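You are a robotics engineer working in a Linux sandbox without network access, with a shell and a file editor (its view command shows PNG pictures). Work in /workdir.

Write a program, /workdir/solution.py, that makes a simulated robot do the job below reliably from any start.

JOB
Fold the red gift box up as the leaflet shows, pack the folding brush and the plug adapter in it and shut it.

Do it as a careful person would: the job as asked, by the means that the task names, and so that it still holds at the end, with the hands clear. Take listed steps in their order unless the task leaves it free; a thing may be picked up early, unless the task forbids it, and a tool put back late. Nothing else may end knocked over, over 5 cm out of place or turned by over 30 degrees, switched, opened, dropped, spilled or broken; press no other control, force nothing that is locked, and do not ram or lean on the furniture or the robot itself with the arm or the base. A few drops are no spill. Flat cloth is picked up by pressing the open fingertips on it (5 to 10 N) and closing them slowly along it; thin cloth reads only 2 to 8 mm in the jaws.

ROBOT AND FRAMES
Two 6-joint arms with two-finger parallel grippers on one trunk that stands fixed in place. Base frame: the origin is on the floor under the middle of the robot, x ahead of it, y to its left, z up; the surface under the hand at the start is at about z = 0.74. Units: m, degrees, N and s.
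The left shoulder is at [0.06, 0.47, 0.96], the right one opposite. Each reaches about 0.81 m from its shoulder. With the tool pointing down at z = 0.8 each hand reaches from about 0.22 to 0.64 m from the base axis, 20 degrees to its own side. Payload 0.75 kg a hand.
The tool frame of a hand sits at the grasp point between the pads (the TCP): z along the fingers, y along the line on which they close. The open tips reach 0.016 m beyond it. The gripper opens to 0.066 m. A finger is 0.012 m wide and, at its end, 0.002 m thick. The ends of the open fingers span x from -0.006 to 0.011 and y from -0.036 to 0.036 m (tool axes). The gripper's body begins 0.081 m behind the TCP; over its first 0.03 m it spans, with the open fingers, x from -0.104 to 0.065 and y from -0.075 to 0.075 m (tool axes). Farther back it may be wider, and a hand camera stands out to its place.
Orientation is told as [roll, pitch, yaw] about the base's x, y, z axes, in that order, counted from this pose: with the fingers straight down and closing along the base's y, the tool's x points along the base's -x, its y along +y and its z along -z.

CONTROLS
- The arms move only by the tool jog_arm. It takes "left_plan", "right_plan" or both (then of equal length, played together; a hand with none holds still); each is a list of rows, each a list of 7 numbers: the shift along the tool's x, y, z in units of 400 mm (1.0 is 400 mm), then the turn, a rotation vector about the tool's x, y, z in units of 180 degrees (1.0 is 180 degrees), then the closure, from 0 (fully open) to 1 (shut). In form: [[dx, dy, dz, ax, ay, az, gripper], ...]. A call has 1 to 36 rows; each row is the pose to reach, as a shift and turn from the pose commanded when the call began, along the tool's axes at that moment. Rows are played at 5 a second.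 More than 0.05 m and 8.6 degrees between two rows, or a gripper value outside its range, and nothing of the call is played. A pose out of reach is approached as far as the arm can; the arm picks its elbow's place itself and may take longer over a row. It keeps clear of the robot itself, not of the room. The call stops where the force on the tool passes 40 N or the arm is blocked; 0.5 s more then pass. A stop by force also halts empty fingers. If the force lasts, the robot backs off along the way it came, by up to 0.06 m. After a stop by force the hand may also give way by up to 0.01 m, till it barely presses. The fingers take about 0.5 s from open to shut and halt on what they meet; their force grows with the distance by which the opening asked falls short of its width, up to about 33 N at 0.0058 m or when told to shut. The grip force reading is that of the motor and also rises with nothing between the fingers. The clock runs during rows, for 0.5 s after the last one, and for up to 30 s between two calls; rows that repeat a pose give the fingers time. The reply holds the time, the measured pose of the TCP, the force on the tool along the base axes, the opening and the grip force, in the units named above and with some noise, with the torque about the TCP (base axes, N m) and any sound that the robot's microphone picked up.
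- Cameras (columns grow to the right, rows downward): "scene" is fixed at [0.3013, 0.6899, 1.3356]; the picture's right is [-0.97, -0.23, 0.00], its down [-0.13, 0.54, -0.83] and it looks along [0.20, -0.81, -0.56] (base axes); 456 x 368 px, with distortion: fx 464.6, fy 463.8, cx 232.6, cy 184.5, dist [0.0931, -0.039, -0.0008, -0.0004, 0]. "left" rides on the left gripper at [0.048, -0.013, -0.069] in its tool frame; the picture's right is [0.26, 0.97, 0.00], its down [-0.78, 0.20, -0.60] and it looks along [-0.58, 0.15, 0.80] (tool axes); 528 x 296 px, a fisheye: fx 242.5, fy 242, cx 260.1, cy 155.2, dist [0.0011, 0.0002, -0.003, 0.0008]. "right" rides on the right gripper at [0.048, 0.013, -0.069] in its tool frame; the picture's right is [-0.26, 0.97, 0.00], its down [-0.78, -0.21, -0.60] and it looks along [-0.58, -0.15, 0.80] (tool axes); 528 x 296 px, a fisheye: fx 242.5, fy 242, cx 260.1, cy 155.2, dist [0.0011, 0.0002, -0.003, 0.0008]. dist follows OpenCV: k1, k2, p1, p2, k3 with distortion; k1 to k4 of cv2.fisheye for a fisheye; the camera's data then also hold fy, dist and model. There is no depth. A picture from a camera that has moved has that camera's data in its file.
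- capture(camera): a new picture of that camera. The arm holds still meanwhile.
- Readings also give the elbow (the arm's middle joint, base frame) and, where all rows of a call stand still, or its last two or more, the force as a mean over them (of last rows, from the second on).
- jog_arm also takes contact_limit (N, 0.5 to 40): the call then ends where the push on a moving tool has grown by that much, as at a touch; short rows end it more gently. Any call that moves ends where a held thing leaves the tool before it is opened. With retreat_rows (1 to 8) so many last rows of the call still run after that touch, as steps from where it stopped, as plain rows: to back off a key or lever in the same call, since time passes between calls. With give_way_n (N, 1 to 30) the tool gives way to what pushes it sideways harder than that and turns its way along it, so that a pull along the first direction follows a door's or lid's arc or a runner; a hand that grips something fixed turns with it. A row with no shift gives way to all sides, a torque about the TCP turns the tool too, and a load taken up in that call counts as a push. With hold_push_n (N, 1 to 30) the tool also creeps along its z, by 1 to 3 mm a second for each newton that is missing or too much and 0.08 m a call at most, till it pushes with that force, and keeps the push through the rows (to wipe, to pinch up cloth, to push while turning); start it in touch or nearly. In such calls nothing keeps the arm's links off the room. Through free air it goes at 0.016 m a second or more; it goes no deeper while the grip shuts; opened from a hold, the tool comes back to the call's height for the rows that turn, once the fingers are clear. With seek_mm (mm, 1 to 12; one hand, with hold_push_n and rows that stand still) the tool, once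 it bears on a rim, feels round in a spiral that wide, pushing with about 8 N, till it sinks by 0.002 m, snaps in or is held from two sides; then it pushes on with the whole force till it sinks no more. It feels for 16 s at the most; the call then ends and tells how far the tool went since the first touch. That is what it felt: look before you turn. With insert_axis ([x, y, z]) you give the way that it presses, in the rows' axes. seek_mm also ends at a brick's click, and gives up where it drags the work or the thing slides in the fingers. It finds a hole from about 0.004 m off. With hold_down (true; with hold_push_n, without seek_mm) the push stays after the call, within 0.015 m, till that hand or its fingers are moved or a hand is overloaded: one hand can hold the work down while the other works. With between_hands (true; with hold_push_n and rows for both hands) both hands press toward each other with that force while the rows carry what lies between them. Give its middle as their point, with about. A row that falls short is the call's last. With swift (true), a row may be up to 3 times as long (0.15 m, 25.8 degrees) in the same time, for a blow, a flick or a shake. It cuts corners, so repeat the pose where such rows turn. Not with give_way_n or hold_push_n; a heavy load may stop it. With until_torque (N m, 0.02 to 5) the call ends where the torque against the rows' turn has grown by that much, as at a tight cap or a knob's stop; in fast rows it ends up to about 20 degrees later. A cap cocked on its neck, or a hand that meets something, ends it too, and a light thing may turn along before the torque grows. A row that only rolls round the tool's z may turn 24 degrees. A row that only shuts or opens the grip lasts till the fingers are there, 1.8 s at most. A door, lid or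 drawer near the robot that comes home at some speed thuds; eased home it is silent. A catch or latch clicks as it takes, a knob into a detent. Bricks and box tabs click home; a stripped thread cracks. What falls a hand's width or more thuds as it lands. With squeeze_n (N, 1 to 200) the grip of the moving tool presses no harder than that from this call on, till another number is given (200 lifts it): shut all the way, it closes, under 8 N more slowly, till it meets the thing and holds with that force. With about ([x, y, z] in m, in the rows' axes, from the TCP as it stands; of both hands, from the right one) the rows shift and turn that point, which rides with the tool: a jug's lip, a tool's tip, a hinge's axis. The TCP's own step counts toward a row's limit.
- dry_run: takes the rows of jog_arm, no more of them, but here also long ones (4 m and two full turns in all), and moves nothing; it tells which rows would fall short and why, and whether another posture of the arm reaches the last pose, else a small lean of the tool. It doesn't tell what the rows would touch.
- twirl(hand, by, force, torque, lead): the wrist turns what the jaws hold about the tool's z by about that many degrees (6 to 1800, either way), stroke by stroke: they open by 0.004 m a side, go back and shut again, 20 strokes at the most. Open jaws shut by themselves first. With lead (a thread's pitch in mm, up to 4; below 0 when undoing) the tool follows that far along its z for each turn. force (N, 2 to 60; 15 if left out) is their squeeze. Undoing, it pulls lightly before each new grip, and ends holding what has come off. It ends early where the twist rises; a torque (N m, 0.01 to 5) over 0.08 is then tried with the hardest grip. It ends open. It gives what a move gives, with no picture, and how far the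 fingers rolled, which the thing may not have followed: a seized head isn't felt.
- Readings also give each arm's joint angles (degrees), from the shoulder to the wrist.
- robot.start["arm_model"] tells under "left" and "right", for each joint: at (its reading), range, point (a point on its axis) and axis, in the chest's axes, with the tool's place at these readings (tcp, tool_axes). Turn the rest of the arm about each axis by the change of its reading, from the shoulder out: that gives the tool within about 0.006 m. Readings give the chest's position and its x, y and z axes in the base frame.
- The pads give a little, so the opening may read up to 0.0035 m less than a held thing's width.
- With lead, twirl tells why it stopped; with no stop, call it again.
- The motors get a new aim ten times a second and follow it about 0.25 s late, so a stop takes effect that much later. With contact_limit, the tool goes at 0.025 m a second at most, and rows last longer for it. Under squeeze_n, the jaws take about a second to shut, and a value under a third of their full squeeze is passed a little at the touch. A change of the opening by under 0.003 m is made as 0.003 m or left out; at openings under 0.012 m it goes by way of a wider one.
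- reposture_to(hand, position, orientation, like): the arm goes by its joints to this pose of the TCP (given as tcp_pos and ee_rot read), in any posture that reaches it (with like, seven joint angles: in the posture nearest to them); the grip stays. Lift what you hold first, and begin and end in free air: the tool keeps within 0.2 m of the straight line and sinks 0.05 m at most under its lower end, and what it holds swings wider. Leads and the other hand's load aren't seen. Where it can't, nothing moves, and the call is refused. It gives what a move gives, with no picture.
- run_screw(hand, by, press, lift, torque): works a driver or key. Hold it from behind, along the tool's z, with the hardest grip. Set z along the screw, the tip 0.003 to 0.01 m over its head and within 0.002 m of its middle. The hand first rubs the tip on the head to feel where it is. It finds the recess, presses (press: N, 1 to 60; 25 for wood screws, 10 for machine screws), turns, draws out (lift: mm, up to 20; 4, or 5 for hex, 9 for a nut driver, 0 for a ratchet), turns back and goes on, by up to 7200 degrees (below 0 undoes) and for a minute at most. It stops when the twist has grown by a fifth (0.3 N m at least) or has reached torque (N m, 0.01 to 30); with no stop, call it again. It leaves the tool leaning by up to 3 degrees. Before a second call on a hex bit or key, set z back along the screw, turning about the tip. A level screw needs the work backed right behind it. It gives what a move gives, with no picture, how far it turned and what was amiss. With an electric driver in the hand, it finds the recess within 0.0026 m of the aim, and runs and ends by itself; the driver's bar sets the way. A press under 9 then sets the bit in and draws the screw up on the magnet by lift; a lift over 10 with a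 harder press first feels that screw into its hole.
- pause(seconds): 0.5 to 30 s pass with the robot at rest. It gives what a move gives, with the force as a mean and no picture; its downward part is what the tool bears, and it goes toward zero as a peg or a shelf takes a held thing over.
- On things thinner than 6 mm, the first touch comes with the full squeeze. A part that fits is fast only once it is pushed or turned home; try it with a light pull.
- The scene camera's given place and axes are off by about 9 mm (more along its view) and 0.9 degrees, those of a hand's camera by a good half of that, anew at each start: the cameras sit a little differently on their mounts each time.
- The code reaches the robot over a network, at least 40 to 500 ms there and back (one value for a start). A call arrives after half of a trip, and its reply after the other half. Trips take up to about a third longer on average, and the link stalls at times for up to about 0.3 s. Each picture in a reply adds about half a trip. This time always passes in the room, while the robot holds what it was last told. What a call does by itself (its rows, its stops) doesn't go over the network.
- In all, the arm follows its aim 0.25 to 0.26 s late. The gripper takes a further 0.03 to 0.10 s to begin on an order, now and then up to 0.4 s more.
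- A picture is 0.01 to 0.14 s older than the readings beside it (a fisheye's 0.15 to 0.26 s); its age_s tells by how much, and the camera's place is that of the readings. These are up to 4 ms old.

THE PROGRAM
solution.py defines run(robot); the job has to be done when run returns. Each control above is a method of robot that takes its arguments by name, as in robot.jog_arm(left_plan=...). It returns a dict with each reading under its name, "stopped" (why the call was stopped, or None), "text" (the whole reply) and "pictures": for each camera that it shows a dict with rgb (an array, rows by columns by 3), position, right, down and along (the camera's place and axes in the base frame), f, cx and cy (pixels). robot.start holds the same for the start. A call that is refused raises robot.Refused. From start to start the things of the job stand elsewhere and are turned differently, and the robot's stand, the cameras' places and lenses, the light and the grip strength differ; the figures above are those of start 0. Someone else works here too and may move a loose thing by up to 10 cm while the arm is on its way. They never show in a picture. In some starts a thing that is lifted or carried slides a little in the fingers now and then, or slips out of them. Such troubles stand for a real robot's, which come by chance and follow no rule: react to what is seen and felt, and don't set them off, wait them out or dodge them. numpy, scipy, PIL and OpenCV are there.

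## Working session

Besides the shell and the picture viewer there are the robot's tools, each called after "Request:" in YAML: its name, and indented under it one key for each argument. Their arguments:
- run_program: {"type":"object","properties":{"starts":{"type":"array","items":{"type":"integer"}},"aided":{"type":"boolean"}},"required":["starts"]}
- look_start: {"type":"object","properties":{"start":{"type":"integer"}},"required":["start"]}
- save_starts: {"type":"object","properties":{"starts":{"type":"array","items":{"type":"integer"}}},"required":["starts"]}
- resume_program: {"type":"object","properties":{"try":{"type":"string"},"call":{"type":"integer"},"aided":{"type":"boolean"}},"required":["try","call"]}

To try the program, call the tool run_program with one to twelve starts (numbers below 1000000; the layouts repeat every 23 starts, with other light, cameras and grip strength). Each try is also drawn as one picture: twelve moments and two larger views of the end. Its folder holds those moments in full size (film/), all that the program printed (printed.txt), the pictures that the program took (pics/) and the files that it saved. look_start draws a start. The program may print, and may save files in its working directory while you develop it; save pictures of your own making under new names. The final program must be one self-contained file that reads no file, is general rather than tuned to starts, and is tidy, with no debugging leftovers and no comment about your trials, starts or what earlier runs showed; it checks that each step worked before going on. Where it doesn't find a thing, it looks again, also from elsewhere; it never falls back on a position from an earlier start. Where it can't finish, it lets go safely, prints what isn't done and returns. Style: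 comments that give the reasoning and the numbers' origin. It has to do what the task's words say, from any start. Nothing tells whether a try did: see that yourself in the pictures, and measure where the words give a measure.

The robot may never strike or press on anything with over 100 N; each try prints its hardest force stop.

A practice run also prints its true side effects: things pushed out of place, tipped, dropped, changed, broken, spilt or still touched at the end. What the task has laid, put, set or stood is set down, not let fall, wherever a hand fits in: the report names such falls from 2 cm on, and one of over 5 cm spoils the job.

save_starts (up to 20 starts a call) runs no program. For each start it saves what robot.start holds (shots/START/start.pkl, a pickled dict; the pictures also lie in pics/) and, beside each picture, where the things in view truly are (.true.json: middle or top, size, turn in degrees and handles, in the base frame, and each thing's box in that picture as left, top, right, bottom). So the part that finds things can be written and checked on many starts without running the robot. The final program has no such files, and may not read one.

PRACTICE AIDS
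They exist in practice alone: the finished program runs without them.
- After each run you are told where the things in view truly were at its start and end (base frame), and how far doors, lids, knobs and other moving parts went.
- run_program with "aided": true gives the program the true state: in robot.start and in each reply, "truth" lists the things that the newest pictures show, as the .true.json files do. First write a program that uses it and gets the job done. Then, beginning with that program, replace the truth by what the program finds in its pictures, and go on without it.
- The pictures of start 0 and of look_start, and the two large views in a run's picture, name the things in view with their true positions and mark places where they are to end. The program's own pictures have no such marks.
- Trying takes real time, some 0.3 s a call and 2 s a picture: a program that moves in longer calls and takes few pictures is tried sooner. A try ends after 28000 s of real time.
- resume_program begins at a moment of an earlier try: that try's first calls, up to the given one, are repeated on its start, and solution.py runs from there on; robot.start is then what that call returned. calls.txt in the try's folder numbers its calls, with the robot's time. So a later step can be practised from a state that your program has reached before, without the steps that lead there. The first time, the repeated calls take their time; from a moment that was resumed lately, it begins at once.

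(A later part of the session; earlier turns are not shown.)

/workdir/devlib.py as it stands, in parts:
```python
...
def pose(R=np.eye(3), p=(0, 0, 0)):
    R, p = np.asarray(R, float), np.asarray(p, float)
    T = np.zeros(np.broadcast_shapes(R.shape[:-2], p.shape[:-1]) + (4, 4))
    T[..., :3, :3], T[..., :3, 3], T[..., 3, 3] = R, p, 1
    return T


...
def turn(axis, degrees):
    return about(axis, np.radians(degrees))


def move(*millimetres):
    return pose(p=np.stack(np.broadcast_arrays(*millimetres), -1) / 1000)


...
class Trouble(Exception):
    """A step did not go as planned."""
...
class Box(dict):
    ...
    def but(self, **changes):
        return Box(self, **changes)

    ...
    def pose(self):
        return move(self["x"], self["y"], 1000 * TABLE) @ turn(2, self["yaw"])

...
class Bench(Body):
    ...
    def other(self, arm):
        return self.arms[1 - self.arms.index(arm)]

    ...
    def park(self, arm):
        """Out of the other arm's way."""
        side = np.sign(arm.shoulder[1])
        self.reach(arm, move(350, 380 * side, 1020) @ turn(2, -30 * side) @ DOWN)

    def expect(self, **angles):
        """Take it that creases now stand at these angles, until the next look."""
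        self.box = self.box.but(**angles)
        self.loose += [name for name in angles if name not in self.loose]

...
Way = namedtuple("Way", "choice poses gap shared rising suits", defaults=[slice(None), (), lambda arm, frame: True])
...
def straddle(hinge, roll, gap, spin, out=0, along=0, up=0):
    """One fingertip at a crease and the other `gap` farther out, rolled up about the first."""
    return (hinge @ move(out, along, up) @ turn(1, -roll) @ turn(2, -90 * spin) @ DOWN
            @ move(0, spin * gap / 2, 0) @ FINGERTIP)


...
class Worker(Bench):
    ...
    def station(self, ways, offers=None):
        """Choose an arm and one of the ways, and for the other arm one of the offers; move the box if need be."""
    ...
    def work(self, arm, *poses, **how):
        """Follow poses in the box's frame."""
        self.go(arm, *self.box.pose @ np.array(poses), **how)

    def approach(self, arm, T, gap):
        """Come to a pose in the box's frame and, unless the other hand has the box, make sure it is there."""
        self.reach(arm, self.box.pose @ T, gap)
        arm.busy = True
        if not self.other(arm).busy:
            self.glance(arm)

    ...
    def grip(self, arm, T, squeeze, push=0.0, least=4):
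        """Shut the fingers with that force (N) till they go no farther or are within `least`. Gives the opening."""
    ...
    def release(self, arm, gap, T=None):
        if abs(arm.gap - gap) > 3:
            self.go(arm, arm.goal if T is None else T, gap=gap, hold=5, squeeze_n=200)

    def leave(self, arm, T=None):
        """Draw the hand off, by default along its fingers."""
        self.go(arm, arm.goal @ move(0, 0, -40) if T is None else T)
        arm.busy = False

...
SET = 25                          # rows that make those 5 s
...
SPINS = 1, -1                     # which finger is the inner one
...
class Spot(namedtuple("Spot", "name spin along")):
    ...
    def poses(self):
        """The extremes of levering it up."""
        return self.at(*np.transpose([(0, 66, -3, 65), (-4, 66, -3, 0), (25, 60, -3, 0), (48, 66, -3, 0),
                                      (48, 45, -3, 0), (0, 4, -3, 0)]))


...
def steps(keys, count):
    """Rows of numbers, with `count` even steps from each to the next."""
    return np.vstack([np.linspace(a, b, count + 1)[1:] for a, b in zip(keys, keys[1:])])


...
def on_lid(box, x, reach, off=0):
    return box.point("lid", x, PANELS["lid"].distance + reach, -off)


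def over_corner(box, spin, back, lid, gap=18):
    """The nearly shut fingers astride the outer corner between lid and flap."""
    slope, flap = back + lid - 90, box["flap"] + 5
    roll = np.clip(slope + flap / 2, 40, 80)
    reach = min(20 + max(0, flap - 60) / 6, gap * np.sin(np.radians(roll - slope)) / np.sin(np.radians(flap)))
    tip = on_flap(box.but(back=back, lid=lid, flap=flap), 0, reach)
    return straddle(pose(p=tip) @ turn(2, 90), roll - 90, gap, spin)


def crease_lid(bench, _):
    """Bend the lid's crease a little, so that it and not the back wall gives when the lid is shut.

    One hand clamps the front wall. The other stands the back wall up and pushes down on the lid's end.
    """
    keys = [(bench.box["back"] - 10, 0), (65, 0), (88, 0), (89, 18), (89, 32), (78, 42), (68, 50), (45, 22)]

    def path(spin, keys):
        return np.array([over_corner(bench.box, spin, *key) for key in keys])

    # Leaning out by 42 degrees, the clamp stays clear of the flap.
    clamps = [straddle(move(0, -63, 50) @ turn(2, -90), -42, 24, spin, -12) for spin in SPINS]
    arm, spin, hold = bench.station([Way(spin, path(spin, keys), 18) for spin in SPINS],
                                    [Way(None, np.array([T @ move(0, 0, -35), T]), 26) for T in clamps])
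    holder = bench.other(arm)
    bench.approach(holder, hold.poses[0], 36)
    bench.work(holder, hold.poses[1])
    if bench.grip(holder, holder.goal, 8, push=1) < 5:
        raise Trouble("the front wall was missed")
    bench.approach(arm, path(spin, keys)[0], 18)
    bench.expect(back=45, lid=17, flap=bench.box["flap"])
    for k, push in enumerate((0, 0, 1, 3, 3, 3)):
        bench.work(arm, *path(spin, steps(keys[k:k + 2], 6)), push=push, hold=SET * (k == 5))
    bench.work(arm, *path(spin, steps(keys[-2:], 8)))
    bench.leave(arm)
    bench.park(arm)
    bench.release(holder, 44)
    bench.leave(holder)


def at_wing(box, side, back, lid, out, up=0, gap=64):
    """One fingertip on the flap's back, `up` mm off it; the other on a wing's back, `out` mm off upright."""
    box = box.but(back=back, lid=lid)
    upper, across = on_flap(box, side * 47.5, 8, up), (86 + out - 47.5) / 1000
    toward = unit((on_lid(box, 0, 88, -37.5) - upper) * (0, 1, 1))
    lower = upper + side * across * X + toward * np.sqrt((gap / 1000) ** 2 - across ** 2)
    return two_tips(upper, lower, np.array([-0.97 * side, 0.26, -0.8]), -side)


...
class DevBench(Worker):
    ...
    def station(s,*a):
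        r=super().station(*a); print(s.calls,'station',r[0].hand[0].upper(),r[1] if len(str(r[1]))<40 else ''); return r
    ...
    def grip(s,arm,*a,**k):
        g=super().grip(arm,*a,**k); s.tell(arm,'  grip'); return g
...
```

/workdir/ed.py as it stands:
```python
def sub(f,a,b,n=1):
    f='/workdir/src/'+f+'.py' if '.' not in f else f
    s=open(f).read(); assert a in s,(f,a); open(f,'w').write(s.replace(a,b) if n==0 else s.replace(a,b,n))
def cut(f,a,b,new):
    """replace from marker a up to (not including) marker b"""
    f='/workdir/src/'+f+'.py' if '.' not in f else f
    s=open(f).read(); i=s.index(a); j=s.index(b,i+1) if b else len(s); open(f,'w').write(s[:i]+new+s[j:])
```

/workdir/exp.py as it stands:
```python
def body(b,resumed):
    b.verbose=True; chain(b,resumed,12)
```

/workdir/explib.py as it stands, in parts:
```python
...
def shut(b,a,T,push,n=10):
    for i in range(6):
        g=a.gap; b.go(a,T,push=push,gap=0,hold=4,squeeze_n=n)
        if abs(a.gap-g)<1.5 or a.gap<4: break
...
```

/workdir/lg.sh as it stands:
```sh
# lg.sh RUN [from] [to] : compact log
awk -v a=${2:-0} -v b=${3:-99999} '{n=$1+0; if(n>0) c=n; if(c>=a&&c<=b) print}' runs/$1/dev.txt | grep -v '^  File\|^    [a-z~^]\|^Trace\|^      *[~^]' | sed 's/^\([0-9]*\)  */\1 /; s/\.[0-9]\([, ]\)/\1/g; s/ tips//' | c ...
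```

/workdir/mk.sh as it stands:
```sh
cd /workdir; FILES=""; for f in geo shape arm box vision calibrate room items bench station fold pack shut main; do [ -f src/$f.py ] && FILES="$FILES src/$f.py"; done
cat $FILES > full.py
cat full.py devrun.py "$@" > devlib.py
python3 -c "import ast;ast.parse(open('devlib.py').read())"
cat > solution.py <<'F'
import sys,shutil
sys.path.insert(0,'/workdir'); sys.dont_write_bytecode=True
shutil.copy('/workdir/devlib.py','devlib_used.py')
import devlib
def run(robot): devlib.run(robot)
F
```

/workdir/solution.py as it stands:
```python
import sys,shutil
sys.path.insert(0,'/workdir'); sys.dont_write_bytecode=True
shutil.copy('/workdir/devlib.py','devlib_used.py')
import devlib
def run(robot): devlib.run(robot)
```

Request:
run_program:
  starts: [0,1,2,3]
  aided: true

```text
start 0: the program ran to its end; ended at 1614 s after 954 calls; force stops 0; side effects: none; picture: runs/086_start0/film.png
truly, at the start (base frame, m): red gift box middle [0.3, -0.108, 0.741], turned -17.0 degrees; folding brush middle [0.602, 0.066, 0.75], turned 158.0 degrees; red gift box inside top [0.3, -0.107, 0.743], turned -17.0 degrees; plug adapter middle [0.5, -0.222, 0.751], turned -4.0 degrees; red gift box lid middle [0.353, 0.069, 0.741], turned to -0.0 degrees (shut 90.0, open 0.0); red gift box lid flap middle [0.377, 0.151, 0.741], turned to -0.0 degrees (shut 90.0, open 0.0); red gift box back wall middle [0.327, -0.017, 0.741], turned to -0.0 degrees (shut 90.0, open 0.0); red gift box left lid wing middle [0.25, 0.103, 0.741], turned to 0.0 degrees (shut 90.0, open 0.0); red gift box right lid wing middle [0.457, 0.041, 0.741], turned to 0.0 degrees (shut 90.0, open 0.0); short finger middle [0.465, 0.195, 0.76], turned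 -90.0 degrees; red gift box right front ear middle [0.388, -0.231, 0.741], turned to -0.0 degrees (shut 90.0, open 0.0); red gift box left back ear middle [0.211, 0.015, 0.741], turned to 0.0 degrees (shut 90.0, open 0.0); red gift box right back ear middle [0.441, -0.054, 0.741], turned to 0.0 degrees (shut 90.0, open 0.0); long finger middle [0.465, 0.245, 0.766], turned -90.0 degrees; long finger middle [0.515, 0.195, 0.766], turned -90.0 degrees; red gift box inner wall middle [0.254, -0.26, 0.741], turned to -0.0 degrees (shut 90.0, open 0.0)
truly, at the end (base frame, m): red gift box middle [0.294, -0.008, 0.741], turned 1.0 degrees; folding brush middle [0.285, 0.03, 0.753], turned 2.0 degrees; red gift box inside top [0.294, -0.006, 0.743], turned 1.0 degrees; plug adapter middle [0.518, -0.082, 0.751], turned 37.0 degrees; red gift box lid flap middle [0.291, 0.194, 0.888], turned to 40.8 degrees (shut 90.0, open 0.0); red gift box left lid wing middle [0.2, 0.133, 0.839], turned to 75.8 degrees (shut 90.0, open 0.0); red gift box lid middle [0.292, 0.146, 0.822], turned to 0.4 degrees (shut 90.0, open 0.0); red gift box wall top middle [0.295, -0.071, 0.799], turned to 80.7 degrees (shut 90.0, open 0.0); red gift box right lid wing middle [0.385, 0.136, 0.839], turned to 72.1 degrees (shut 90.0, open 0.0); red gift box left front ear middle [0.233, -0.072, 0.77], turned to 89.6 degrees (shut 90.0, open 0.0); red gift box inner wall middle [0.295, -0.067, 0.771], turned to 98.5 degrees (shut 90.0, open 0.0); red gift box front wall middle [0.295, -0.074, 0.77], turned to 89.6 degrees (shut 90.0, open 0.0); red gift box left side middle [0.203, -0.009, 0.77], turned to 89.7 degrees (shut 90.0, open 0.0); red gift box right front ear middle [0.358, -0.07, 0.77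], turned to 89.6 degrees (shut 90.0, open 0.0); red gift box left back ear middle [0.231, 0.056, 0.77], turned to 86.3 degrees (shut 90.0, open 0.0); red gift box back wall middle [0.293, 0.08, 0.761], turned to 42.5 degrees (shut 90.0, open 0.0)
truly, parts that move: red gift box lid turns from 90 (shut) to 0 (open) degrees: -0 at the start, -2 to 6.8 on the way, 0.4 at the end; red gift box lid flap turns from 90 (shut) to 0 (open) degrees: -0 at the start, -4.5 to 131.5 on the way, 40.8 at the end; red gift box back wall turns from 90 (shut) to 0 (open) degrees: -0 at the start, -1.2 to 90 on the way, 42.5 at the end; red gift box left lid wing turns from 90 (shut) to 0 (open) degrees: 0 at the start, 0 to 135.8 on the way, 75.8 at the end; red gift box right lid wing turns from 90 (shut) to 0 (open) degrees: 0 at the start, 0 to 126.1 on the way, 72.1 at the end; red gift box right front ear turns from 90 (shut) to 0 (open) degrees: -0 at the start, -37 to 149.9 on the way, 89.6 at the end; red gift box left back ear turns from 90 (shut) to 0 (open) degrees: 0 at the start, -36.6 to 147.8 on the way, 86.3 at the end; red gift box right back ear turns from 90 (shut) to 0 (open) degrees: 0 at the start, -37.4 to 148.5 on the way, 86.5 at the end

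start 1: the program ran to its end; ended at 1330 s after 699 calls; force stops 0; side effects: none; picture: runs/086_start1/film.png
truly, at the start (base frame, m): red gift box middle [0.361, -0.077, 0.741], turned -28.0 degrees; folding brush middle [0.572, -0.182, 0.75], turned -164.0 degrees; red gift box inside top [0.362, -0.075, 0.743], turned -28.0 degrees; plug adapter middle [0.655, 0.159, 0.751], turned -44.0 degrees; lamp lens middle [0.487, 0.735, 0.753], turned -90.0 degrees; red gift box right front ear middle [0.424, -0.214, 0.741], turned to -0.0 degrees (shut 90.0, open 0.0); red gift box front wall middle [0.316, -0.161, 0.741], turned to -0.0 degrees (shut 90.0, open 0.0); red gift box wall top middle [0.302, -0.189, 0.741], turned to -0.0 degrees (shut 90.0, open 0.0); red gift box inner wall middle [0.287, -0.217, 0.741], turned to -0.0 degrees (shut 90.0, open 0.0); heat dial middle [0.487, 0.796, 0.748], turned -50.0 degrees; air baffle middle [0.52, 0.635, 0.752], turned -90.0 degrees; medium roller middle [0.559, 0.734, 0.771], turned -90.0 degrees; small roller middle [0.487, 0.859, 0.771], turned -90.0 degrees; red gift box right side middle [0.467, -0.133, 0.741], turned to -0.0 degrees (shut 90.0, open 0.0); center button middle [0.5, 0.555, 0.749], turned -90.0 degrees; small roller middle [0.559, 0.796, 0.771], turned -90.0 degrees
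truly, at the end (base frame, m): red gift box middle [0.484, 0.063, 0.741], turned 83.0 degrees; folding brush middle [0.444, 0.07, 0.753], turned -96.0 degrees; red gift box inside top [0.482, 0.063, 0.743], turned 83.0 degrees; plug adapter middle [0.503, 0.046, 0.754], turned -8.0 degrees; red gift box lid flap middle [0.246, 0.092, 0.821], turned to 54.7 degrees (shut 90.0, open 0.0); red gift box left lid wing middle [0.3, -0.009, 0.791], turned to 71.7 degrees (shut 90.0, open 0.0); red gift box right lid wing middle [0.323, 0.176, 0.791], turned to 73.8 degrees (shut 90.0, open 0.0); red gift box lid middle [0.306, 0.084, 0.772], turned to 21.7 degrees (shut 90.0, open 0.0); red gift box left back ear middle [0.412, 0.009, 0.77], turned to 86.8 degrees (shut 90.0, open 0.0); red gift box right back ear middle [0.427, 0.132, 0.77], turned to 87.8 degrees (shut 90.0, open 0.0); red gift box back wall middle [0.389, 0.074, 0.743], turned to 3.7 degrees (shut 90.0, open 0.0); red gift box left side middle [0.472, -0.028, 0.77], turned to 89.8 degrees (shut 90.0, open 0.0); red gift box right side middle [0.495, 0.154, 0.77], turned to 89.6 degrees (shut 90.0, open 0.0); red gift box wall top middle [0.547, 0.055, 0.799], turned to 80.7 degrees (shut 90.0, open 0.0); red gift box inner wall middle [0.543, 0.056, 0.771], turned to 98.5 degrees (shut 90.0, open 0.0); red gift box front wall middle [0.55, 0.055, 0.77], turned to 89.6 degrees (shut 90.0, open 0.0)
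truly, parts that move: red gift box right front ear turns from 90 (shut) to 0 (open) degrees: -0 at the start, -34.7 to 150.9 on the way, 89.6 at the end; red gift box front wall turns from 90 (shut) to 0 (open) degrees: -0 at the start, -0.2 to 90.5 on the way, 89.6 at the end; red gift box wall top turns from 90 (shut) to 0 (open) degrees: -0 at the start, -0.1 to 98.2 on the way, 80.7 at the end; red gift box inner wall turns from 90 (shut) to 0 (open) degrees: -0 at the start, -0 to 109.2 on the way, 98.5 at the end; red gift box right side turns from 90 (shut) to 0 (open) degrees: -0 at the start, -0 to 150.5 on the way, 89.6 at the end; red gift box left front ear turns from 90 (shut) to 0 (open) degrees: -0 at the start, -32.5 to 150.5 on the way, 89.6 at the end; red gift box left side turns from 90 (shut) to 0 (open) degrees: -0 at the start, -0 to 149.9 on the way, 89.8 at the end; red gift box back wall turns from 90 (shut) to 0 (open) degrees: -0 at the start, -1.2 to 90.4 on the way, 3.7 at the end

start 2: the program ran to its end; ended at 1229 s after 689 calls; force stops 1, the hardest at 42 N; side effects: none; picture: runs/086_start2/film.png
truly, at the start (base frame, m): red gift box middle [0.346, -0.166, 0.741], turned -4.0 degrees; folding brush middle [0.568, -0.027, 0.75], turned -128.0 degrees; red gift box inside top [0.346, -0.165, 0.743], turned -4.0 degrees; plug adapter middle [0.557, -0.259, 0.751], turned 29.0 degrees; lamp lens middle [0.437, 0.635, 0.753], turned -90.0 degrees; medium roller middle [0.509, 0.634, 0.771], turned -90.0 degrees; small roller middle [0.509, 0.696, 0.771], turned -90.0 degrees; heat dial middle [0.437, 0.696, 0.748], turned -50.0 degrees; small roller middle [0.437, 0.759, 0.771], turned -90.0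 degrees; air baffle middle [0.47, 0.535, 0.752], turned -90.0 degrees; medium roller middle [0.509, 0.759, 0.771], turned -90.0 degrees; red gift box inner wall middle [0.336, -0.325, 0.741], turned to -0.0 degrees (shut 90.0, open 0.0); large roller middle [0.581, 0.634, 0.771], turned -90.0 degrees; red gift box wall top middle [0.338, -0.293, 0.741], turned to -0.0 degrees (shut 90.0, open 0.0); center button middle [0.45, 0.455, 0.749], turned -90.0 degrees; large roller middle [0.581, 0.696, 0.771], turned -90.0 degrees
truly, at the end (base frame, m): red gift box middle [0.301, -0.023, 0.741], turned -9.0 degrees; folding brush middle [0.568, -0.027, 0.75], turned -128.0 degrees; red gift box inside top [0.301, -0.022, 0.743], turned -9.0 degrees; plug adapter middle [0.557, -0.259, 0.751], turned 29.0 degrees; red gift box lid flap middle [0.332, 0.177, 0.863], turned to 44.2 degrees (shut 90.0, open 0.0); red gift box left lid wing middle [0.232, 0.14, 0.808], turned to 72.3 degrees (shut 90.0, open 0.0); red gift box wall top middle [0.291, -0.086, 0.799], turned to 79.5 degrees (shut 90.0, open 0.0); red gift box lid middle [0.326, 0.139, 0.793], turned to 44.1 degrees (shut 90.0, open 0.0); red gift box inner wall middle [0.292, -0.082, 0.772], turned to 99.7 degrees (shut 90.0, open 0.0); red gift box front wall middle [0.291, -0.089, 0.77], turned to 89.6 degrees (shut 90.0, open 0.0); red gift box left side middle [0.21, -0.009, 0.77], turned to 89.7 degrees (shut 90.0, open 0.0); red gift box left back ear middle [0.249, 0.051, 0.77], turned to 85.3 degrees (shut 90.0, open 0.0); red gift box right lid wing middle [0.416, 0.112, 0.808], turned to 73.1 degrees (shut 90.0, open 0.0); red gift box right side middle [0.392, -0.037, 0.77], turned to 88.6 degrees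 (shut 90.0, open 0.0); red gift box back wall middle [0.316, 0.071, 0.744], turned to 4.8 degrees (shut 90.0, open 0.0); red gift box right back ear middle [0.374, 0.036, 0.771], turned to 78.2 degrees (shut 90.0, open 0.0)
truly, parts that move: red gift box inner wall turns from 90 (shut) to 0 (open) degrees: -0 at the start, -1.3 to 108.8 on the way, 99.7 at the end; red gift box wall top turns from 90 (shut) to 0 (open) degrees: -0 at the start, -1.2 to 98.3 on the way, 79.5 at the end; red gift box left front ear turns from 90 (shut) to 0 (open) degrees: -0 at the start, -34.1 to 149.2 on the way, 89.6 at the end; red gift box front wall turns from 90 (shut) to 0 (open) degrees: -0 at the start, -0 to 90.5 on the way, 89.6 at the end; red gift box left side turns from 90 (shut) to 0 (open) degrees: -0 at the start, -0 to 150.2 on the way, 89.7 at the end; red gift box left back ear turns from 90 (shut) to 0 (open) degrees: 0 at the start, -34.4 to 149.3 on the way, 85.3 at the end; red gift box right front ear turns from 90 (shut) to 0 (open) degrees: -0 at the start, -27.1 to 150.8 on the way, 89.9 at the end; red gift box back wall turns from 90 (shut) to 0 (open) degrees: -0 at the start, -1.4 to 18.9 on the way, 4.8 at the end

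start 3: the program ran to its end; ended at 1387 s after 730 calls; force stops 0; side effects: none; picture: runs/086_start3/film.png
truly, at the start (base frame, m): red gift box middle [0.337, -0.035, 0.741], turned -11.0 degrees; folding brush middle [0.621, 0.116, 0.75], turned 104.0 degrees; red gift box inside top [0.337, -0.033, 0.743], turned -11.0 degrees; plug adapter middle [0.577, -0.158, 0.751], turned 73.0 degrees; lamp lens middle [0.487, 0.685, 0.753], turned -90.0 degrees; small roller middle [0.487, 0.809, 0.771], turned -90.0 degrees; red gift box left front ear middle [0.201, -0.103, 0.741], turned to -0.0 degrees (shut 90.0, open 0.0); red gift box front wall middle [0.318, -0.129, 0.741], turned to -0.0 degrees (shut 90.0, open 0.0); heat dial middle [0.487, 0.746, 0.748], turned -50.0 degrees; red gift box wall top middle [0.312, -0.16, 0.741], turned to -0.0 degrees (shut 90.0, open 0.0); red gift box inner wall middle [0.306, -0.191, 0.741], turned to -0.0 degrees (shut 90.0, open 0.0); medium roller middle [0.559, 0.684, 0.771], turned -90.0 degrees; red gift box left side middle [0.219, -0.012, 0.741], turned to -0.0 degrees (shut 90.0, open 0.0); small roller middle [0.559, 0.746, 0.771], turned -90.0 degrees; air baffle middle [0.52, 0.585, 0.752], turned -90.0 degrees; medium roller middle [0.559, 0.809, 0.771], turned -90.0 degrees
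truly, at the end (base frame, m): red gift box right back ear middle [0.332, 0.121, 0.77], turned to 89.5 degrees (shut 90.0, open 0.0); red gift box left lid wing middle [0.37, -0.036, 0.775], turned to 88.2 degrees (shut 90.0, open 0.0); red gift box right lid wing middle [0.394, 0.138, 0.775], turned to 88.2 degrees (shut 90.0, open 0.0); red gift box left side middle [0.374, -0.04, 0.77], turned to 89.8 degrees (shut 90.0, open 0.0); red gift box left back ear middle [0.315, -0.003, 0.77], turned to 89.5 degrees (shut 90.0, open 0.0); red gift box lid middle [0.38, 0.051, 0.796], turned to 94.5 degrees (shut 90.0, open 0.0); red gift box right side middle [0.399, 0.141, 0.77], turned to 89.7 degrees (shut 90.0, open 0.0); red gift box back wall middle [0.32, 0.06, 0.77], turned to 87.9 degrees (shut 90.0, open 0.0); red gift box wall top middle [0.45, 0.041, 0.799], turned to 81.8 degrees (shut 90.0, open 0.0); red gift box inner wall middle [0.446, 0.042, 0.771], turned to 97.4 degrees (shut 90.0, open 0.0); red gift box front wall middle [0.453, 0.041, 0.77], turned to 89.6 degrees (shut 90.0, open 0.0); short finger middle [0.515, 0.245, 0.76], turned -90.0 degrees; long finger middle [0.515, 0.295, 0.766], turned -90.0 degrees; long finger middle [0.565, 0.245, 0.766], turned -90.0 degrees; short finger middle [0.565, 0.295, 0.76], turned -90.0 degrees; long finger middle [0.615, 0.245, 0.766], turned -90.0 degrees
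truly, parts that move: red gift box left front ear turns from 90 (shut) to 0 (open) degrees: -0 at the start, -30 to 150.4 on the way, 89.6 at the end; red gift box front wall turns from 90 (shut) to 0 (open) degrees: -0 at the start, -0.7 to 90.6 on the way, 89.6 at the end; red gift box wall top turns from 90 (shut) to 0 (open) degrees: -0 at the start, -0 to 98.2 on the way, 81.8 at the end; red gift box inner wall turns from 90 (shut) to 0 (open) degrees: -0 at the start, -0 to 109.1 on the way, 97.4 at the end; red gift box left side turns from 90 (shut) to 0 (open) degrees: -0 at the start, -0 to 149.2 on the way, 89.8 at the end; red gift box right front ear turns from 90 (shut) to 0 (open) degrees: -0 at the start, -26.3 to 149.1 on the way, 89.6 at the end; red gift box right side turns from 90 (shut) to 0 (open) degrees: -0 at the start, -0 to 147.7 on the way, 89.7 at the end; red gift box back wall turns from 90 (shut) to 0 (open) degrees: -0 at the start, -1.2 to 90.4 on the way, 87.9 at the end
```

```bash
cd /workdir; cat > sm.sh <<'EOF'
# sm.sh RUN : events only
sh lg.sh $1 ${2:-0} ${3:-99999} | grep -v ' off \|glance\|anchor\|MARK\|station\|^==\|find \|look 0.00[0-9] 0.00[0-9] \|look 0.01[0-9] 0.01[0-9] \|shifted\|held thing left' | cut -c1-150
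EOF
for s in 0 1 2 3; do echo "--- $s"; sh sm.sh 086_start$s 105; done; cat f1.txt | cut -c1-60 | head -3; grep FAIL f1.txt | sed 's/.*FAIL/FAIL/'; grep -c . f1.txt
```

```text
--- 0
Starting the step over: the box is not where it was.
Starting the step over: the box is not where it was.
Starting the step over: the panel did not stand up between the fingers.
 615 NOTE heard: click, click
Starting the step over: the plug adapter could not be brought within reach.
Starting the step over: the plug adapter could not be brought within reach.
Starting the step over: the plug adapter is not where it was.
Starting the step over: the plug adapter could not be brought within reach.
devlib.Trouble: it did not work with: plug adapter
--- 1
 396 NOTE heard: click, click
699 look 0.228 0.228 0.151 0.151 0.188 0.188 0.206 0.188 0.205 0.205 0.132 0.132 (382 46 78.3) back=90 lid=84 flap=92 RW=90 LW=90 | err -102 -17 -4 RW
devlib.Trouble: the box does not look as it should
--- 2
 475 NOTE heard: click, click
Starting the step over: the box is not where it was.
Starting the step over: the box is not where it was.
 639 NOTE stopped in row 2 (left hand): the force on the tool passed its limit at 42 N (the readings are from after the stop); the commanded pose is n
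Starting the step over: the arm was stopped: stopped in row 2 (left hand): the force on the tool passed its limit at 42 N (the readings are from after
devlib.Trouble: it did not work with: back
--- 3
Starting the step over: the panel did not stand up between the fingers.
 421 NOTE heard: click, click
0 26s shifts 7 rows 3620 |rpaR(360,-144,-20)(370,-150,-20)pR
1 17s shifts 3 rows 3350 |rpaRpR|osiRpR|feapLRR(310,10,-20)p
2 27s shifts 6 rows 3576 |rpaR(400,-170,-0)R|osiRpR|feaRRpR(
FAIL the folding brush lies where no hand can move it @pack_item/fetch
FAIL the right arm has no free way @roll_inner_wall/hold/approach/reach/park/park/reach
23
```

```bash
cd /workdir; sh lg.sh 086_start1 650 699 | grep -v 'r off.*zzz' | cut -c1-140 | tail -42
```

```text
651 l off -1,0,1 106,114,154 46,132,167 F 3,4,0 gap 63 (382 49 79.6) back=50 lid=30 flap=55 RW=73 LW=73
651 r off 0,1,1 -46,135,168 -108,120,154 F -1,1,-3 gap 66 (382 49 79.6) back=50 lid=30 flap=55 RW=73 LW=73
652 l off -0,0,1 106,81,164 46,96,180 F 3,6,0 gap 63 (383 49 79.6) back=57 lid=32 flap=55 RW=73 LW=73
652 r off 0,-0,0 -47,97,180 -110,85,164 F -7,3,0 gap 66 (383 49 79.6) back=57 lid=32 flap=55 RW=73 LW=73
653 l off -1,1,1 104,38,159 44,47,179 F 3,6,-1 gap 63 (383 49 79.6) back=68 lid=38 flap=55 RW=73 LW=73
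653 r off 0,0,1 -48,49,180 -110,42,160 F -7,4,0 gap 66 (383 49 79.6) back=68 lid=38 flap=55 RW=73 LW=73
654 l off 2,-1,0 85,26,131 46,45,178 F -0,-1,1 gap 63 (382 49 79.6) back=58 lid=47 flap=59 RW=94 LW=94
654 r off -0,-1,-1 -50,47,177 -88,30,131 F 2,-0,2 gap 62 (382 49 79.6) back=58 lid=47 flap=59 RW=94 LW=94
655 l off 2,-0,0 84,-2,111 45,2,162 F 3,7,1 gap 64 (382 49 79.6) back~58 lid=49 flap=64 RW=94 LW=92
655 r off -0,-0,1 -51,4,163 -88,2,113 F -6,4,2 gap 62 (382 49 79.6) back~58 lid=49 flap=64 RW=94 LW=92
656 l off 2,-2,-0 83,-24,87 45,-35,137 F 2,7,2 gap 63 (382 49 79.6) back~58 lid=55 flap=70 RW=94 LW=92
656 r off 0,-1,2 -51,-30,139 -88,-18,90 F -5,4,3 gap 62 (382 49 79.6) back~58 lid=55 flap=70 RW=94 LW=92
657 l off 1,-1,0 82,-29,73 43,-48,120 F 2,6,3 gap 63 (382 49 79.7) back~58 lid=55 flap=81 RW=87 LW=87
657 r off 2,-1,3 -50,-45,123 -87,-26,77 F -3,4,4 gap 62 (382 49 79.7) back~58 lid=55 flap=81 RW=87 LW=87
658 l off 1,0,1 87,-33,70 44,-52,113 F 1,6,1 gap 64 (382 49 79.7) back~58 lid=55 flap=85 RW=87 LW=87
658 r off 0,-2,2 -52,-52,114 -94,-31,73 F -6,3,2 gap 62 (382 49 79.7) back~58 lid=55 flap=85 RW=87 LW=87
659 l off -1,-0,0 103,-45,93 42,-53,112 F 4,11,0 gap 63 (381 49 79.5) back=42 lid~55 flap~85 RW=74 LW=74
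659 r off -0,0,0 -52,-51,112 -111,-41,94 F -7,5,0 gap 62 (381 49 79.5) back=42 lid~55 flap~85 RW=74 LW=74
660 r off 1,-0,2 -52,-61,136 -110,-52,118 F -0,1,-3 gap 62 (381 49 79.5) back=42 lid~55 flap~85 RW=74 LW=74
661 r off -1,-1,-2 -53,-62,183 -112,-52,165 F -0,-0,-4 gap 62 (381 49 79.6) back=42 lid=28 flap~85 RW=74 LW=74
662 r off -0,-0,0 -66,135,143 -67,90,180 F 7,-0,-1 gap 59 (381 49 79.6) back=28 lid=21 flap=50 RW~74 LW=74
664 r off 1,3,1 -52,132,78 -52,86,116 F -6,1,4 gap 59 (431 54 78.1) back=11 lid=23 flap=74 RW~74 LW=74
665 r off 1,3,0 -57,158,48 -59,112,85 F -1,1,3 gap 59 (471 60 81.6) lid=22 flap=68 RW~74 LW=72
666 l off -0,0,-1 77,28,115 16,23,134 F 3,11,-0 gap 63 (471 60 81.7) lid=22 flap=68 RW~74 LW=72
667 l off -0,-1,-0 77,27,166 16,22,184 F -0,0,-3 gap 63 (471 60 81.7) lid=22 flap=68 RW=74 LW=72
668 l off 1,-1,-0 -7,70,189 -10,11,166 F -5,-12,-1 gap 63 (472 60 81.6) lid=22 flap=68 RW=74 LW=72
670 l off 1,-1,1 -7,71,140 -10,11,117 F -0,-2,2 gap 63 (472 60 81.7) lid=22 flap=68 RW=74 LW=72
671 l off 1,-1,-1 -6,78,123 -10,18,101 F -4,-11,-1 gap 63 (472 60 81.7) lid=22 flap=68 RW~74 LW=72
672 l off -4,6,-1 -9,100,103 -14,37,92 F -3,-9,-3 gap 63 (473 60 81.8) lid=22 flap=68 RW=74 LW=72
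673 l off -4,6,-1 -9,113,93 -14,49,89 F -4,-7,-2 gap 63 (473 60 81.8) lid=22 flap=68 RW=74 LW=72
674 l off -3,9,-6 -8,115,82 -13,51,78 F 3,5,1 gap 63 (473 60 81.9) lid=22 flap=68 RW=74 LW=72
675 l off -2,9,-5 -7,112,81 -12,49,72 F 4,7,2 gap 63 (473 60 81.9) lid=22 flap=68 RW=74 LW=72
676 l off -3,8,-6 -9,105,77 -14,43,67 F 3,7,1 gap 63 (474 60 81.9) lid=22 flap=68 RW=74 LW=72
677 r off -1,3,-2 -59,163,42 -62,114,75 F -1,1,-3 gap 59 (476 61 82.4) lid=23 flap=64 RW=74 LW=72
678 l off 0,1,-1 -7,90,117 -12,27,108 F -1,1,-3 gap 63 (476 61 82.4) lid=23 flap=64 RW=74 LW=72
679 l off -0,0,-1 10,83,152 5,20,142 F -1,-0,-3 gap 63 (476 61 82.3) lid=23 flap=64 RW=74 LW=72
680 r off -1,4,-4 -60,172,32 -64,120,60 F -6,2,2 gap 59 (483 63 82.9) lid=22 flap=62 RW=74 LW=72
681 r off 1,-1,-0 -56,190,81 -60,138,109 F -2,-0,-4 gap 59 (484 63 83.1) back=4 lid=22 flap=55 RW=74 LW=72
699 look 0.228 0.228 0.151 0.151 0.188 0.188 0.206 0.188 0.205 0.205 0.132 0.132 (382 46 78.3) back=90 lid=84 flap=92 RW=90 LW=90 | err -102
devlib.Trouble: the box does not look as it should
```

```bash
cd /workdir; sh lg.sh 086_start1 603 650 | grep -v 'r off\|find' | cut -c1-150 | tail -22; echo; sh lg.sh 086_start3 660 700 | grep  'l off\|look' | cut -c1-150 | head -22
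```

```text
613 l off 0,0,0 1,185,183 1,173,196 F -0,-0,-4 gap 17 (341 -12 -13.2) back~72 lid=29 flap=55 RW=73 LW~73
623 look 0.001 0.001 (341 -12 -13.5) back=42 lid=34 flap=52 RW=74 LW=73 | err 0 -0 -0 lid+5
MARK s10 623 pics 102 wall 588 cpu 39 sim 1184
== 10 tuck the wings and the flap in
629 glance l 0.009 0 -0 -0 
630 l off 0,-0,1 -81,-0,15 -103,-0,15 F -0,-0,1 gap 21 (341 -12 -13.4) back=46 lid=29 flap~55 RW~73 LW=73
631 l off 0,-1,0 -90,-0,15 -93,-0,15 F -4,4,2 gap 2 (342 -12 -13.1) back=46 lid=29 flap~55 RW~73 LW=73
631 grip l off 0,-1,0 -90,-0,15 -93,-0,15 F -4,4,2 gap 2 (342 -12 -13.1) back=46 lid=29 flap~55 RW~73 LW=73
632 l off 1,-1,1 -90,-1,15 -92,-1,15 F -6,7,2 gap 2 (380 44 71.4) back=45 lid=29 flap~55 RW~73 LW=73
633 l off -1,-2,1 -83,-3,15 -104,-3,15 F 1,1,1 gap 21 (380 44 71.4) back=45 lid=29 flap~55 RW~73 LW=73
634 l off 1,-0,1 -81,-1,73 -102,-1,73 F -1,-2,-3 gap 21 (380 44 71.3) back=45 lid=29 flap=55 RW~73 LW=73
634 shifted (382 43 71.2) back=43 lid=34 flap=52 RW=74 LW=73 | err 2 -0 -0 lid+5
638 glance l 0.008 -2 0 -0 
639 l off 1,-0,1 103,-0,15 82,-0,15 F -0,-1,2 gap 21 (380 44 71.4) back=45 lid=29 flap~55 RW=73 LW~73
640 l off 0,-1,-1 93,-1,14 91,-1,14 F 2,3,2 gap 2 (380 43 71.5) back=45 lid=29 flap~55 RW=73 LW~73
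640 grip l off 0,-1,-1 93,-1,14 91,-1,14 F 2,3,2 gap 2 (380 43 71.5) back=45 lid=29 flap~55 RW=73 LW~73
641 l off -1,-0,-1 93,-1,14 91,-1,14 F -4,-7,-4 gap 2 (383 49 79.6) back=45 lid=29 flap~55 RW=73 LW~73
642 l off -1,-0,-0 103,-2,14 82,-2,14 F -4,-5,-3 gap 21 (382 49 79.6) back=45 lid=29 flap~55 RW=73 LW~73
643 l off -0,-0,-1 103,-2,72 82,-2,72 F -0,0,-4 gap 21 (382 49 79.6) back=45 lid=29 flap=55 RW=73 LW~73
643 shifted (384 49 79.5) back=43 lid=34 flap=52 RW=74 LW=73 | err 2 0 -0 lid+6
643 station L None
647 glance l 0.015 -2 -3 -1 

663 look 0.004 0.004 (311 -27 0.8) back=43 lid=21 flap=53 RW=73 LW=73 | err -1 1 0 lid+4
683 l off -0,1,-0 108,140,149 46,158,159 F 3,4,-0 gap 65 (385 48 79.5) back=51 lid=17 flap=55 RW=73 LW=72
684 l off -1,1,1 108,83,164 46,96,180 F 4,6,-0 gap 65 (385 48 79.5) back=68 lid=22 flap=55 RW=73 LW=72
685 l off -1,1,1 109,40,159 46,47,179 F 3,6,0 gap 65 (385 48 79.4) back=80 lid=26 flap=55 RW=73 LW=72
686 l off 2,-1,0 88,27,131 50,45,178 F -0,1,2 gap 63 (385 48 79.5) back=78 lid=28 flap=55 RW=92 LW=95
687 l off 1,-1,1 87,-1,113 49,1,163 F 2,6,2 gap 63 (385 48 79.5) back~78 lid=33 flap=55 RW=92 LW=94
688 l off 1,-0,1 87,-20,88 49,-32,137 F 3,6,3 gap 63 (385 49 79.4) back~78 lid=49 flap=55 RW=91 LW=93
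689 l off 1,-1,1 87,-28,74 50,-48,120 F 3,6,2 gap 63 (385 49 79.5) back~78 lid=57 flap=55 RW=91 LW=92
690 l off 1,-2,1 92,-33,71 49,-54,113 F 2,7,4 gap 63 (385 49 79.6) back~78 lid=60 flap=55 RW=88 LW=88
691 l off 0,-1,2 108,-44,95 49,-54,113 F 4,9,1 gap 63 (383 49 79.6) back~78 lid=60 flap=56 RW=88 LW=88
698 l off 0,-0,0 106,-53,116 47,-62,134 F 3,10,-0 gap 63 (386 50 80.2) back=90 lid=59 flap=55 RW=88 LW=88
699 l off 0,-0,-1 107,-52,165 47,-61,184 F -1,0,-4 gap 63 (387 50 80.1) back=90 lid=59 flap=55 RW=88 LW=88
700 l off 1,-0,0 20,-14,190 19,-73,166 F -0,-2,-2 gap 63 (387 50 80.1) back=90 lid=59 flap=55 RW=88 LW=88
```

```bash
cd /workdir; sh lg.sh 086_start1 596 613 | grep  'l off\|look\|grip\|station' | cut -c1-130; echo; sh lg.sh 086_start3 635 655 | grep  'l off\|look\|grip\|station' | cut -c1-130; sed -n '/^def corner_cup(B,back,lid,phi,spin/,/^def flapcup/p' runs/063_start8/devlib_used.py | head -8
```

```text
602 grip r off 1,-1,-1 0,-52,48 0,-69,33 F -2,-4,3 gap 22 (340 -15 -13.4) back=42 flap=55 RW~74 LW=73
606 l off 0,1,1 1,144,168 1,133,181 F -0,2,-4 gap 17 (341 -13 -13.3) back~42 lid=2 flap=55 RW=74 LW=73
607 l off 2,-0,5 1,71,181 1,60,195 F -6,3,4 gap 17 (341 -13 -13.5) back=84 lid=6 flap=55 RW=74 LW=73
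608 l off 2,-3,8 1,29,176 1,17,188 F -5,3,6 gap 16 (341 -13 -13.6) back=90 lid=17 flap=55 RW=74 LW=73
609 l off 2,0,1 2,7,158 2,-7,166 F -4,3,3 gap 17 (341 -13 -13.4) back=78 lid=48 flap=55 RW=74 LW=73
610 l off 2,-0,4 2,19,161 1,5,169 F 7,-6,4 gap 17 (341 -13 -13.4) back=72 lid=50 flap=55 RW=74 LW=73
611 l off 2,-1,5 2,32,161 2,17,170 F 6,-4,4 gap 17 (341 -13 -13.3) back~72 lid=55 flap=55 RW=73 LW=73
612 l off 0,1,-0 1,155,157 1,143,170 F 7,-1,-2 gap 17 (341 -13 -13.3) back~72 lid=29 flap=55 RW=73 LW=73
613 l off 0,0,0 1,185,183 1,173,196 F -0,-0,-4 gap 17 (341 -12 -13.2) back~72 lid=29 flap=55 RW=73 LW~73

635 station L 1
642 grip r off 0,2,-0 -0,-66,34 -0,-50,49 F -3,-3,4 gap 21 (311 -30 0.1) back=41 flap=55 RW~73 LW=72
646 l off 1,1,-0 -0,144,167 -0,133,180 F -4,4,0 gap 17 (311 -29 0.3) back~41 lid=3 flap=55 RW=73 LW=72
647 l off 1,-1,4 -0,71,181 -0,60,194 F -2,6,3 gap 17 (311 -29 0.2) back=84 lid=6 flap=55 RW=73 LW=72
648 l off 1,1,0 -0,34,167 -0,21,180 F -3,7,2 gap 17 (311 -29 0.3) back=90 lid=16 flap=55 RW=73 LW=72
649 l off 1,1,-1 -0,8,155 -0,-6,164 F -1,6,4 gap 17 (311 -29 0.3) back=90 lid=31 flap=58 RW=73 LW=72
650 l off 1,-1,4 -0,20,160 -0,4,169 F 4,-7,3 gap 18 (311 -29 0.3) back=88 lid=29 flap=61 RW=73 LW=72
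651 l off 1,-1,5 -0,33,160 -0,17,170 F 3,-6,3 gap 18 (311 -29 0.4) back=79 lid=36 flap=65 RW=73 LW=72
652 l off 0,-1,-0 -0,153,157 -0,142,170 F 3,-4,-3 gap 17 (311 -29 0.5) back~79 lid=18 flap=55 RW=73 LW=72
653 l off 1,-1,-1 0,185,181 0,173,195 F 4,-3,-2 gap 17 (311 -29 0.5) back~79 lid=17 flap=55 RW=73 LW=72
def corner_cup(B,back,lid,phi,spin,g=26,emin=40,emax=80,x=0):
    beta=back+lid; e=np.clip(beta-90+phi/2,emin,emax); A=e-(beta-90)
    s=min(20+max(0,phi-60)/6,g*np.sin(np.radians(A))/np.sin(np.radians(phi)))
    p=apply(inv(B.F)@B.copy(back=back,lid=lid,flap=phi).frames()['flap'],mm(x,246.6+s,0))*1000
    return straddle(B.F@move(*p)@turn(2,90),e-90,g,spin=spin)
def crease_lid(b):
    L,R=b.arms; clamp(b,R,42); B=b.true; f=B.v['flap']+5
    keys=[(30,0,f),(65,0,f),(88,0,f),(88,20,f),(80,27,85),(65,43,118),(45,72,118),(25,98,118)]; push=[0,0,1,5,8,10,10]
```

```bash
cd /workdir; cat > /tmp/e.py <<'EOF'
from ed import *
cut('shut','def over_corner(','def at_wing(','''def crease_lid(bench, _):
    """Bend the lid's crease a little, so that it and not the back wall gives when the lid is shut.

    One hand clamps the front wall. The other stands the back wall up and pushes the lid on to 35 degrees.
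    With a deeper crease the back wall would lag behind, and the wings would come down on the ears.
    """
    keys = [(bench.box["back"] - 12, bench.box["lid"]), (90, 0), (90, 35 + 4 * bench.failures), (90, 18), (35, 14)]

    def path(spin, keys):
        tips = np.array([on_lid(bench.box.but(back=back, lid=lid), 0, 106) for back, lid in keys])
        return straddle(pose(p=tips) @ turn(2, 90), -48, 0, spin)

    # Leaning out by 42 degrees, the clamp stays clear of the flap.
    clamps = [straddle(move(0, -63, 50) @ turn(2, -90), -42, 24, spin, -12) for spin in SPINS]
    arm, spin, hold = bench.station([Way(spin, path(spin, steps(keys[:1] + keys[:3], 3)), 0) for spin in SPINS],
                                    [Way(None, np.array([T @ move(0, 0, -35), T]), 26) for T in clamps])
    holder = bench.other(arm)
    bench.approach(holder, hold.poses[0], 36)
    bench.work(holder, hold.poses[1])
    if bench.grip(holder, holder.goal, 8, push=1) < 5:
        raise Trouble("the front wall was missed")
    bench.approach(arm, path(spin, keys)[0], 0)
    bench.expect(back=45, lid=17)
    bench.work(arm, *path(spin, steps(keys[:2], 12)))
    bench.work(arm, *path(spin, steps(keys[1:3], 14)), push=-bench.box.pose[:3, 1] - Z, hold=SET)
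    bench.work(arm, *path(spin, steps(keys[2:], 8)))
    bench.leave(arm)
    bench.park(arm)
    bench.release(holder, 44)
    bench.leave(holder)


''')
EOF
python3 /tmp/e.py; sh mk.sh exp.py; ls runs/086_start1/*.pkl; cp runs/086_start1/ck_s9_*.pkl resume.pkl
```

```text
runs/086_start1/ck_s0_109.pkl
runs/086_start1/ck_s10_623.pkl
runs/086_start1/ck_s1_198.pkl
runs/086_start1/ck_s2_237.pkl
runs/086_start1/ck_s3_333.pkl
runs/086_start1/ck_s4_361.pkl
runs/086_start1/ck_s5_404.pkl
runs/086_start1/ck_s6_404.pkl
runs/086_start1/ck_s7_479.pkl
runs/086_start1/ck_s8_525.pkl
runs/086_start1/ck_s9_595.pkl
runs/086_start1/log.pkl
```

Request:
resume_program:
  try: "086_start1"
  call: 595
  aided: true

```text
start 1: the program ran to its end; ended at 1334 s after 100 calls; force stops 0; side effects: none; picture: runs/087_start1/film.png
truly, at the start (base frame, m): red gift box middle [0.361, -0.077, 0.741], turned -28.0 degrees; folding brush middle [0.572, -0.182, 0.75], turned -164.0 degrees; red gift box inside top [0.362, -0.075, 0.743], turned -28.0 degrees; plug adapter middle [0.655, 0.159, 0.751], turned -44.0 degrees; lamp lens middle [0.487, 0.735, 0.753], turned -90.0 degrees; red gift box right front ear middle [0.424, -0.214, 0.741], turned to -0.0 degrees (shut 90.0, open 0.0); red gift box front wall middle [0.316, -0.161, 0.741], turned to -0.0 degrees (shut 90.0, open 0.0); red gift box wall top middle [0.302, -0.189, 0.741], turned to -0.0 degrees (shut 90.0, open 0.0); red gift box inner wall middle [0.287, -0.217, 0.741], turned to -0.0 degrees (shut 90.0, open 0.0); heat dial middle [0.487, 0.796, 0.748], turned -50.0 degrees; air baffle middle [0.52, 0.635, 0.752], turned -90.0 degrees; medium roller middle [0.559, 0.734, 0.771], turned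 -90.0 degrees; small roller middle [0.487, 0.859, 0.771], turned -90.0 degrees; red gift box right side middle [0.467, -0.133, 0.741], turned to -0.0 degrees (shut 90.0, open 0.0); center button middle [0.5, 0.555, 0.749], turned -90.0 degrees; small roller middle [0.559, 0.796, 0.771], turned -90.0 degrees
truly, at the end (base frame, m): red gift box right back ear middle [0.334, 0.07, 0.77], turned to 89.5 degrees (shut 90.0, open 0.0); red gift box right lid wing middle [0.391, 0.1, 0.775], turned to 88.2 degrees (shut 90.0, open 0.0); red gift box right side middle [0.395, 0.104, 0.77], turned to 89.7 degrees (shut 90.0, open 0.0); red gift box left back ear middle [0.344, -0.054, 0.77], turned to 89.5 degrees (shut 90.0, open 0.0); red gift box lid middle [0.396, 0.013, 0.796], turned to 94.4 degrees (shut 90.0, open 0.0); red gift box left lid wing middle [0.405, -0.075, 0.775], turned to 88.2 degrees (shut 90.0, open 0.0); red gift box left side middle [0.41, -0.078, 0.77], turned to 89.7 degrees (shut 90.0, open 0.0); red gift box back wall middle [0.335, 0.008, 0.77], turned to 87.9 degrees (shut 90.0, open 0.0); red gift box wall top middle [0.466, 0.018, 0.799], turned to 81.0 degrees (shut 90.0, open 0.0); red gift box inner wall middle [0.462, 0.018, 0.771], turned to 98.2 degrees (shut 90.0, open 0.0); red gift box front wall middle [0.469, 0.019, 0.77], turned to 89.6 degrees (shut 90.0, open 0.0); short finger middle [0.515, 0.295, 0.76], turned -90.0 degrees; long finger middle [0.515, 0.345, 0.766], turned -90.0 degrees; long finger middle [0.565, 0.295, 0.766], turned -90.0 degrees; short finger middle [0.565, 0.345, 0.76], turned -90.0 degrees; long finger middle [0.615, 0.295, 0.766], turned -90.0 degrees
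truly, parts that move: red gift box right front ear turns from 90 (shut) to 0 (open) degrees: -0 at the start, -34.7 to 150.9 on the way, 89.6 at the end; red gift box front wall turns from 90 (shut) to 0 (open) degrees: -0 at the start, -0.2 to 90.5 on the way, 89.6 at the end; red gift box wall top turns from 90 (shut) to 0 (open) degrees: -0 at the start, -0.1 to 98.2 on the way, 81 at the end; red gift box inner wall turns from 90 (shut) to 0 (open) degrees: -0 at the start, -0 to 109.2 on the way, 98.2 at the end; red gift box right side turns from 90 (shut) to 0 (open) degrees: -0 at the start, -0 to 150.5 on the way, 89.7 at the end; red gift box left front ear turns from 90 (shut) to 0 (open) degrees: -0 at the start, -32.5 to 150.5 on the way, 89.6 at the end; red gift box left side turns from 90 (shut) to 0 (open) degrees: -0 at the start, -0 to 149.9 on the way, 89.7 at the end; red gift box back wall turns from 90 (shut) to 0 (open) degrees: -0 at the start, -1.2 to 90.4 on the way, 87.9 at the end
```

```bash
cd /workdir; sh lg.sh 087_start1 596 616 | grep  'l off\|look\|grip\|station' | cut -c1-130; sh sm.sh 087_start1;  sh lg.sh 087_start1 | grep look | tail -3
```

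```text
602 grip r off 1,-1,-1 -0,-52,48 -0,-69,33 F -1,-4,3 gap 22 (341 -14 -13.5) back=42 flap=55 RW~74 LW=73
606 l off 0,2,0 0,69,165 0,69,165 F -5,3,0 gap 0 (341 -14 -13.6) back=86 lid=5 flap=55 RW=74 LW=73
608 l off 1,0,2 0,12,148 0,12,148 F -3,5,3 gap 0 (340 -20 -11.6) back=90 lid=27 flap=54 RW=74 LW=73 UP19,17
609 l off -0,-0,1 -2,186,114 -2,186,114 F 1,-1,2 gap 0 (341 -17 -13.8) back=50 lid=13 flap=54 RW=74 LW=73 UP19,17
610 l off -0,-0,1 -2,212,141 -2,212,141 F 0,-1,-3 gap 0 (342 -14 -13.8) back=50 lid=13 flap=54 RW~74 LW~73 UP19,17
620 look 0.002 0.002 (344 -6 -14.2) back=33 lid=14 flap=53 RW=74 LW=72 | err -0 0 -0 lid+4
685 look 0.001 0.001 (403 12 94.4) back=88 lid=87 flap=92 RW=90 LW=90 | err -0 -1 -0 
695 look 0.000 0.000 (402 12 94.4) back=87 lid=95 flap=90 RS=94 RW=90 LS=93 LW=90 | err -0 -1 -0 flap+5 LS+4 RS+4
```

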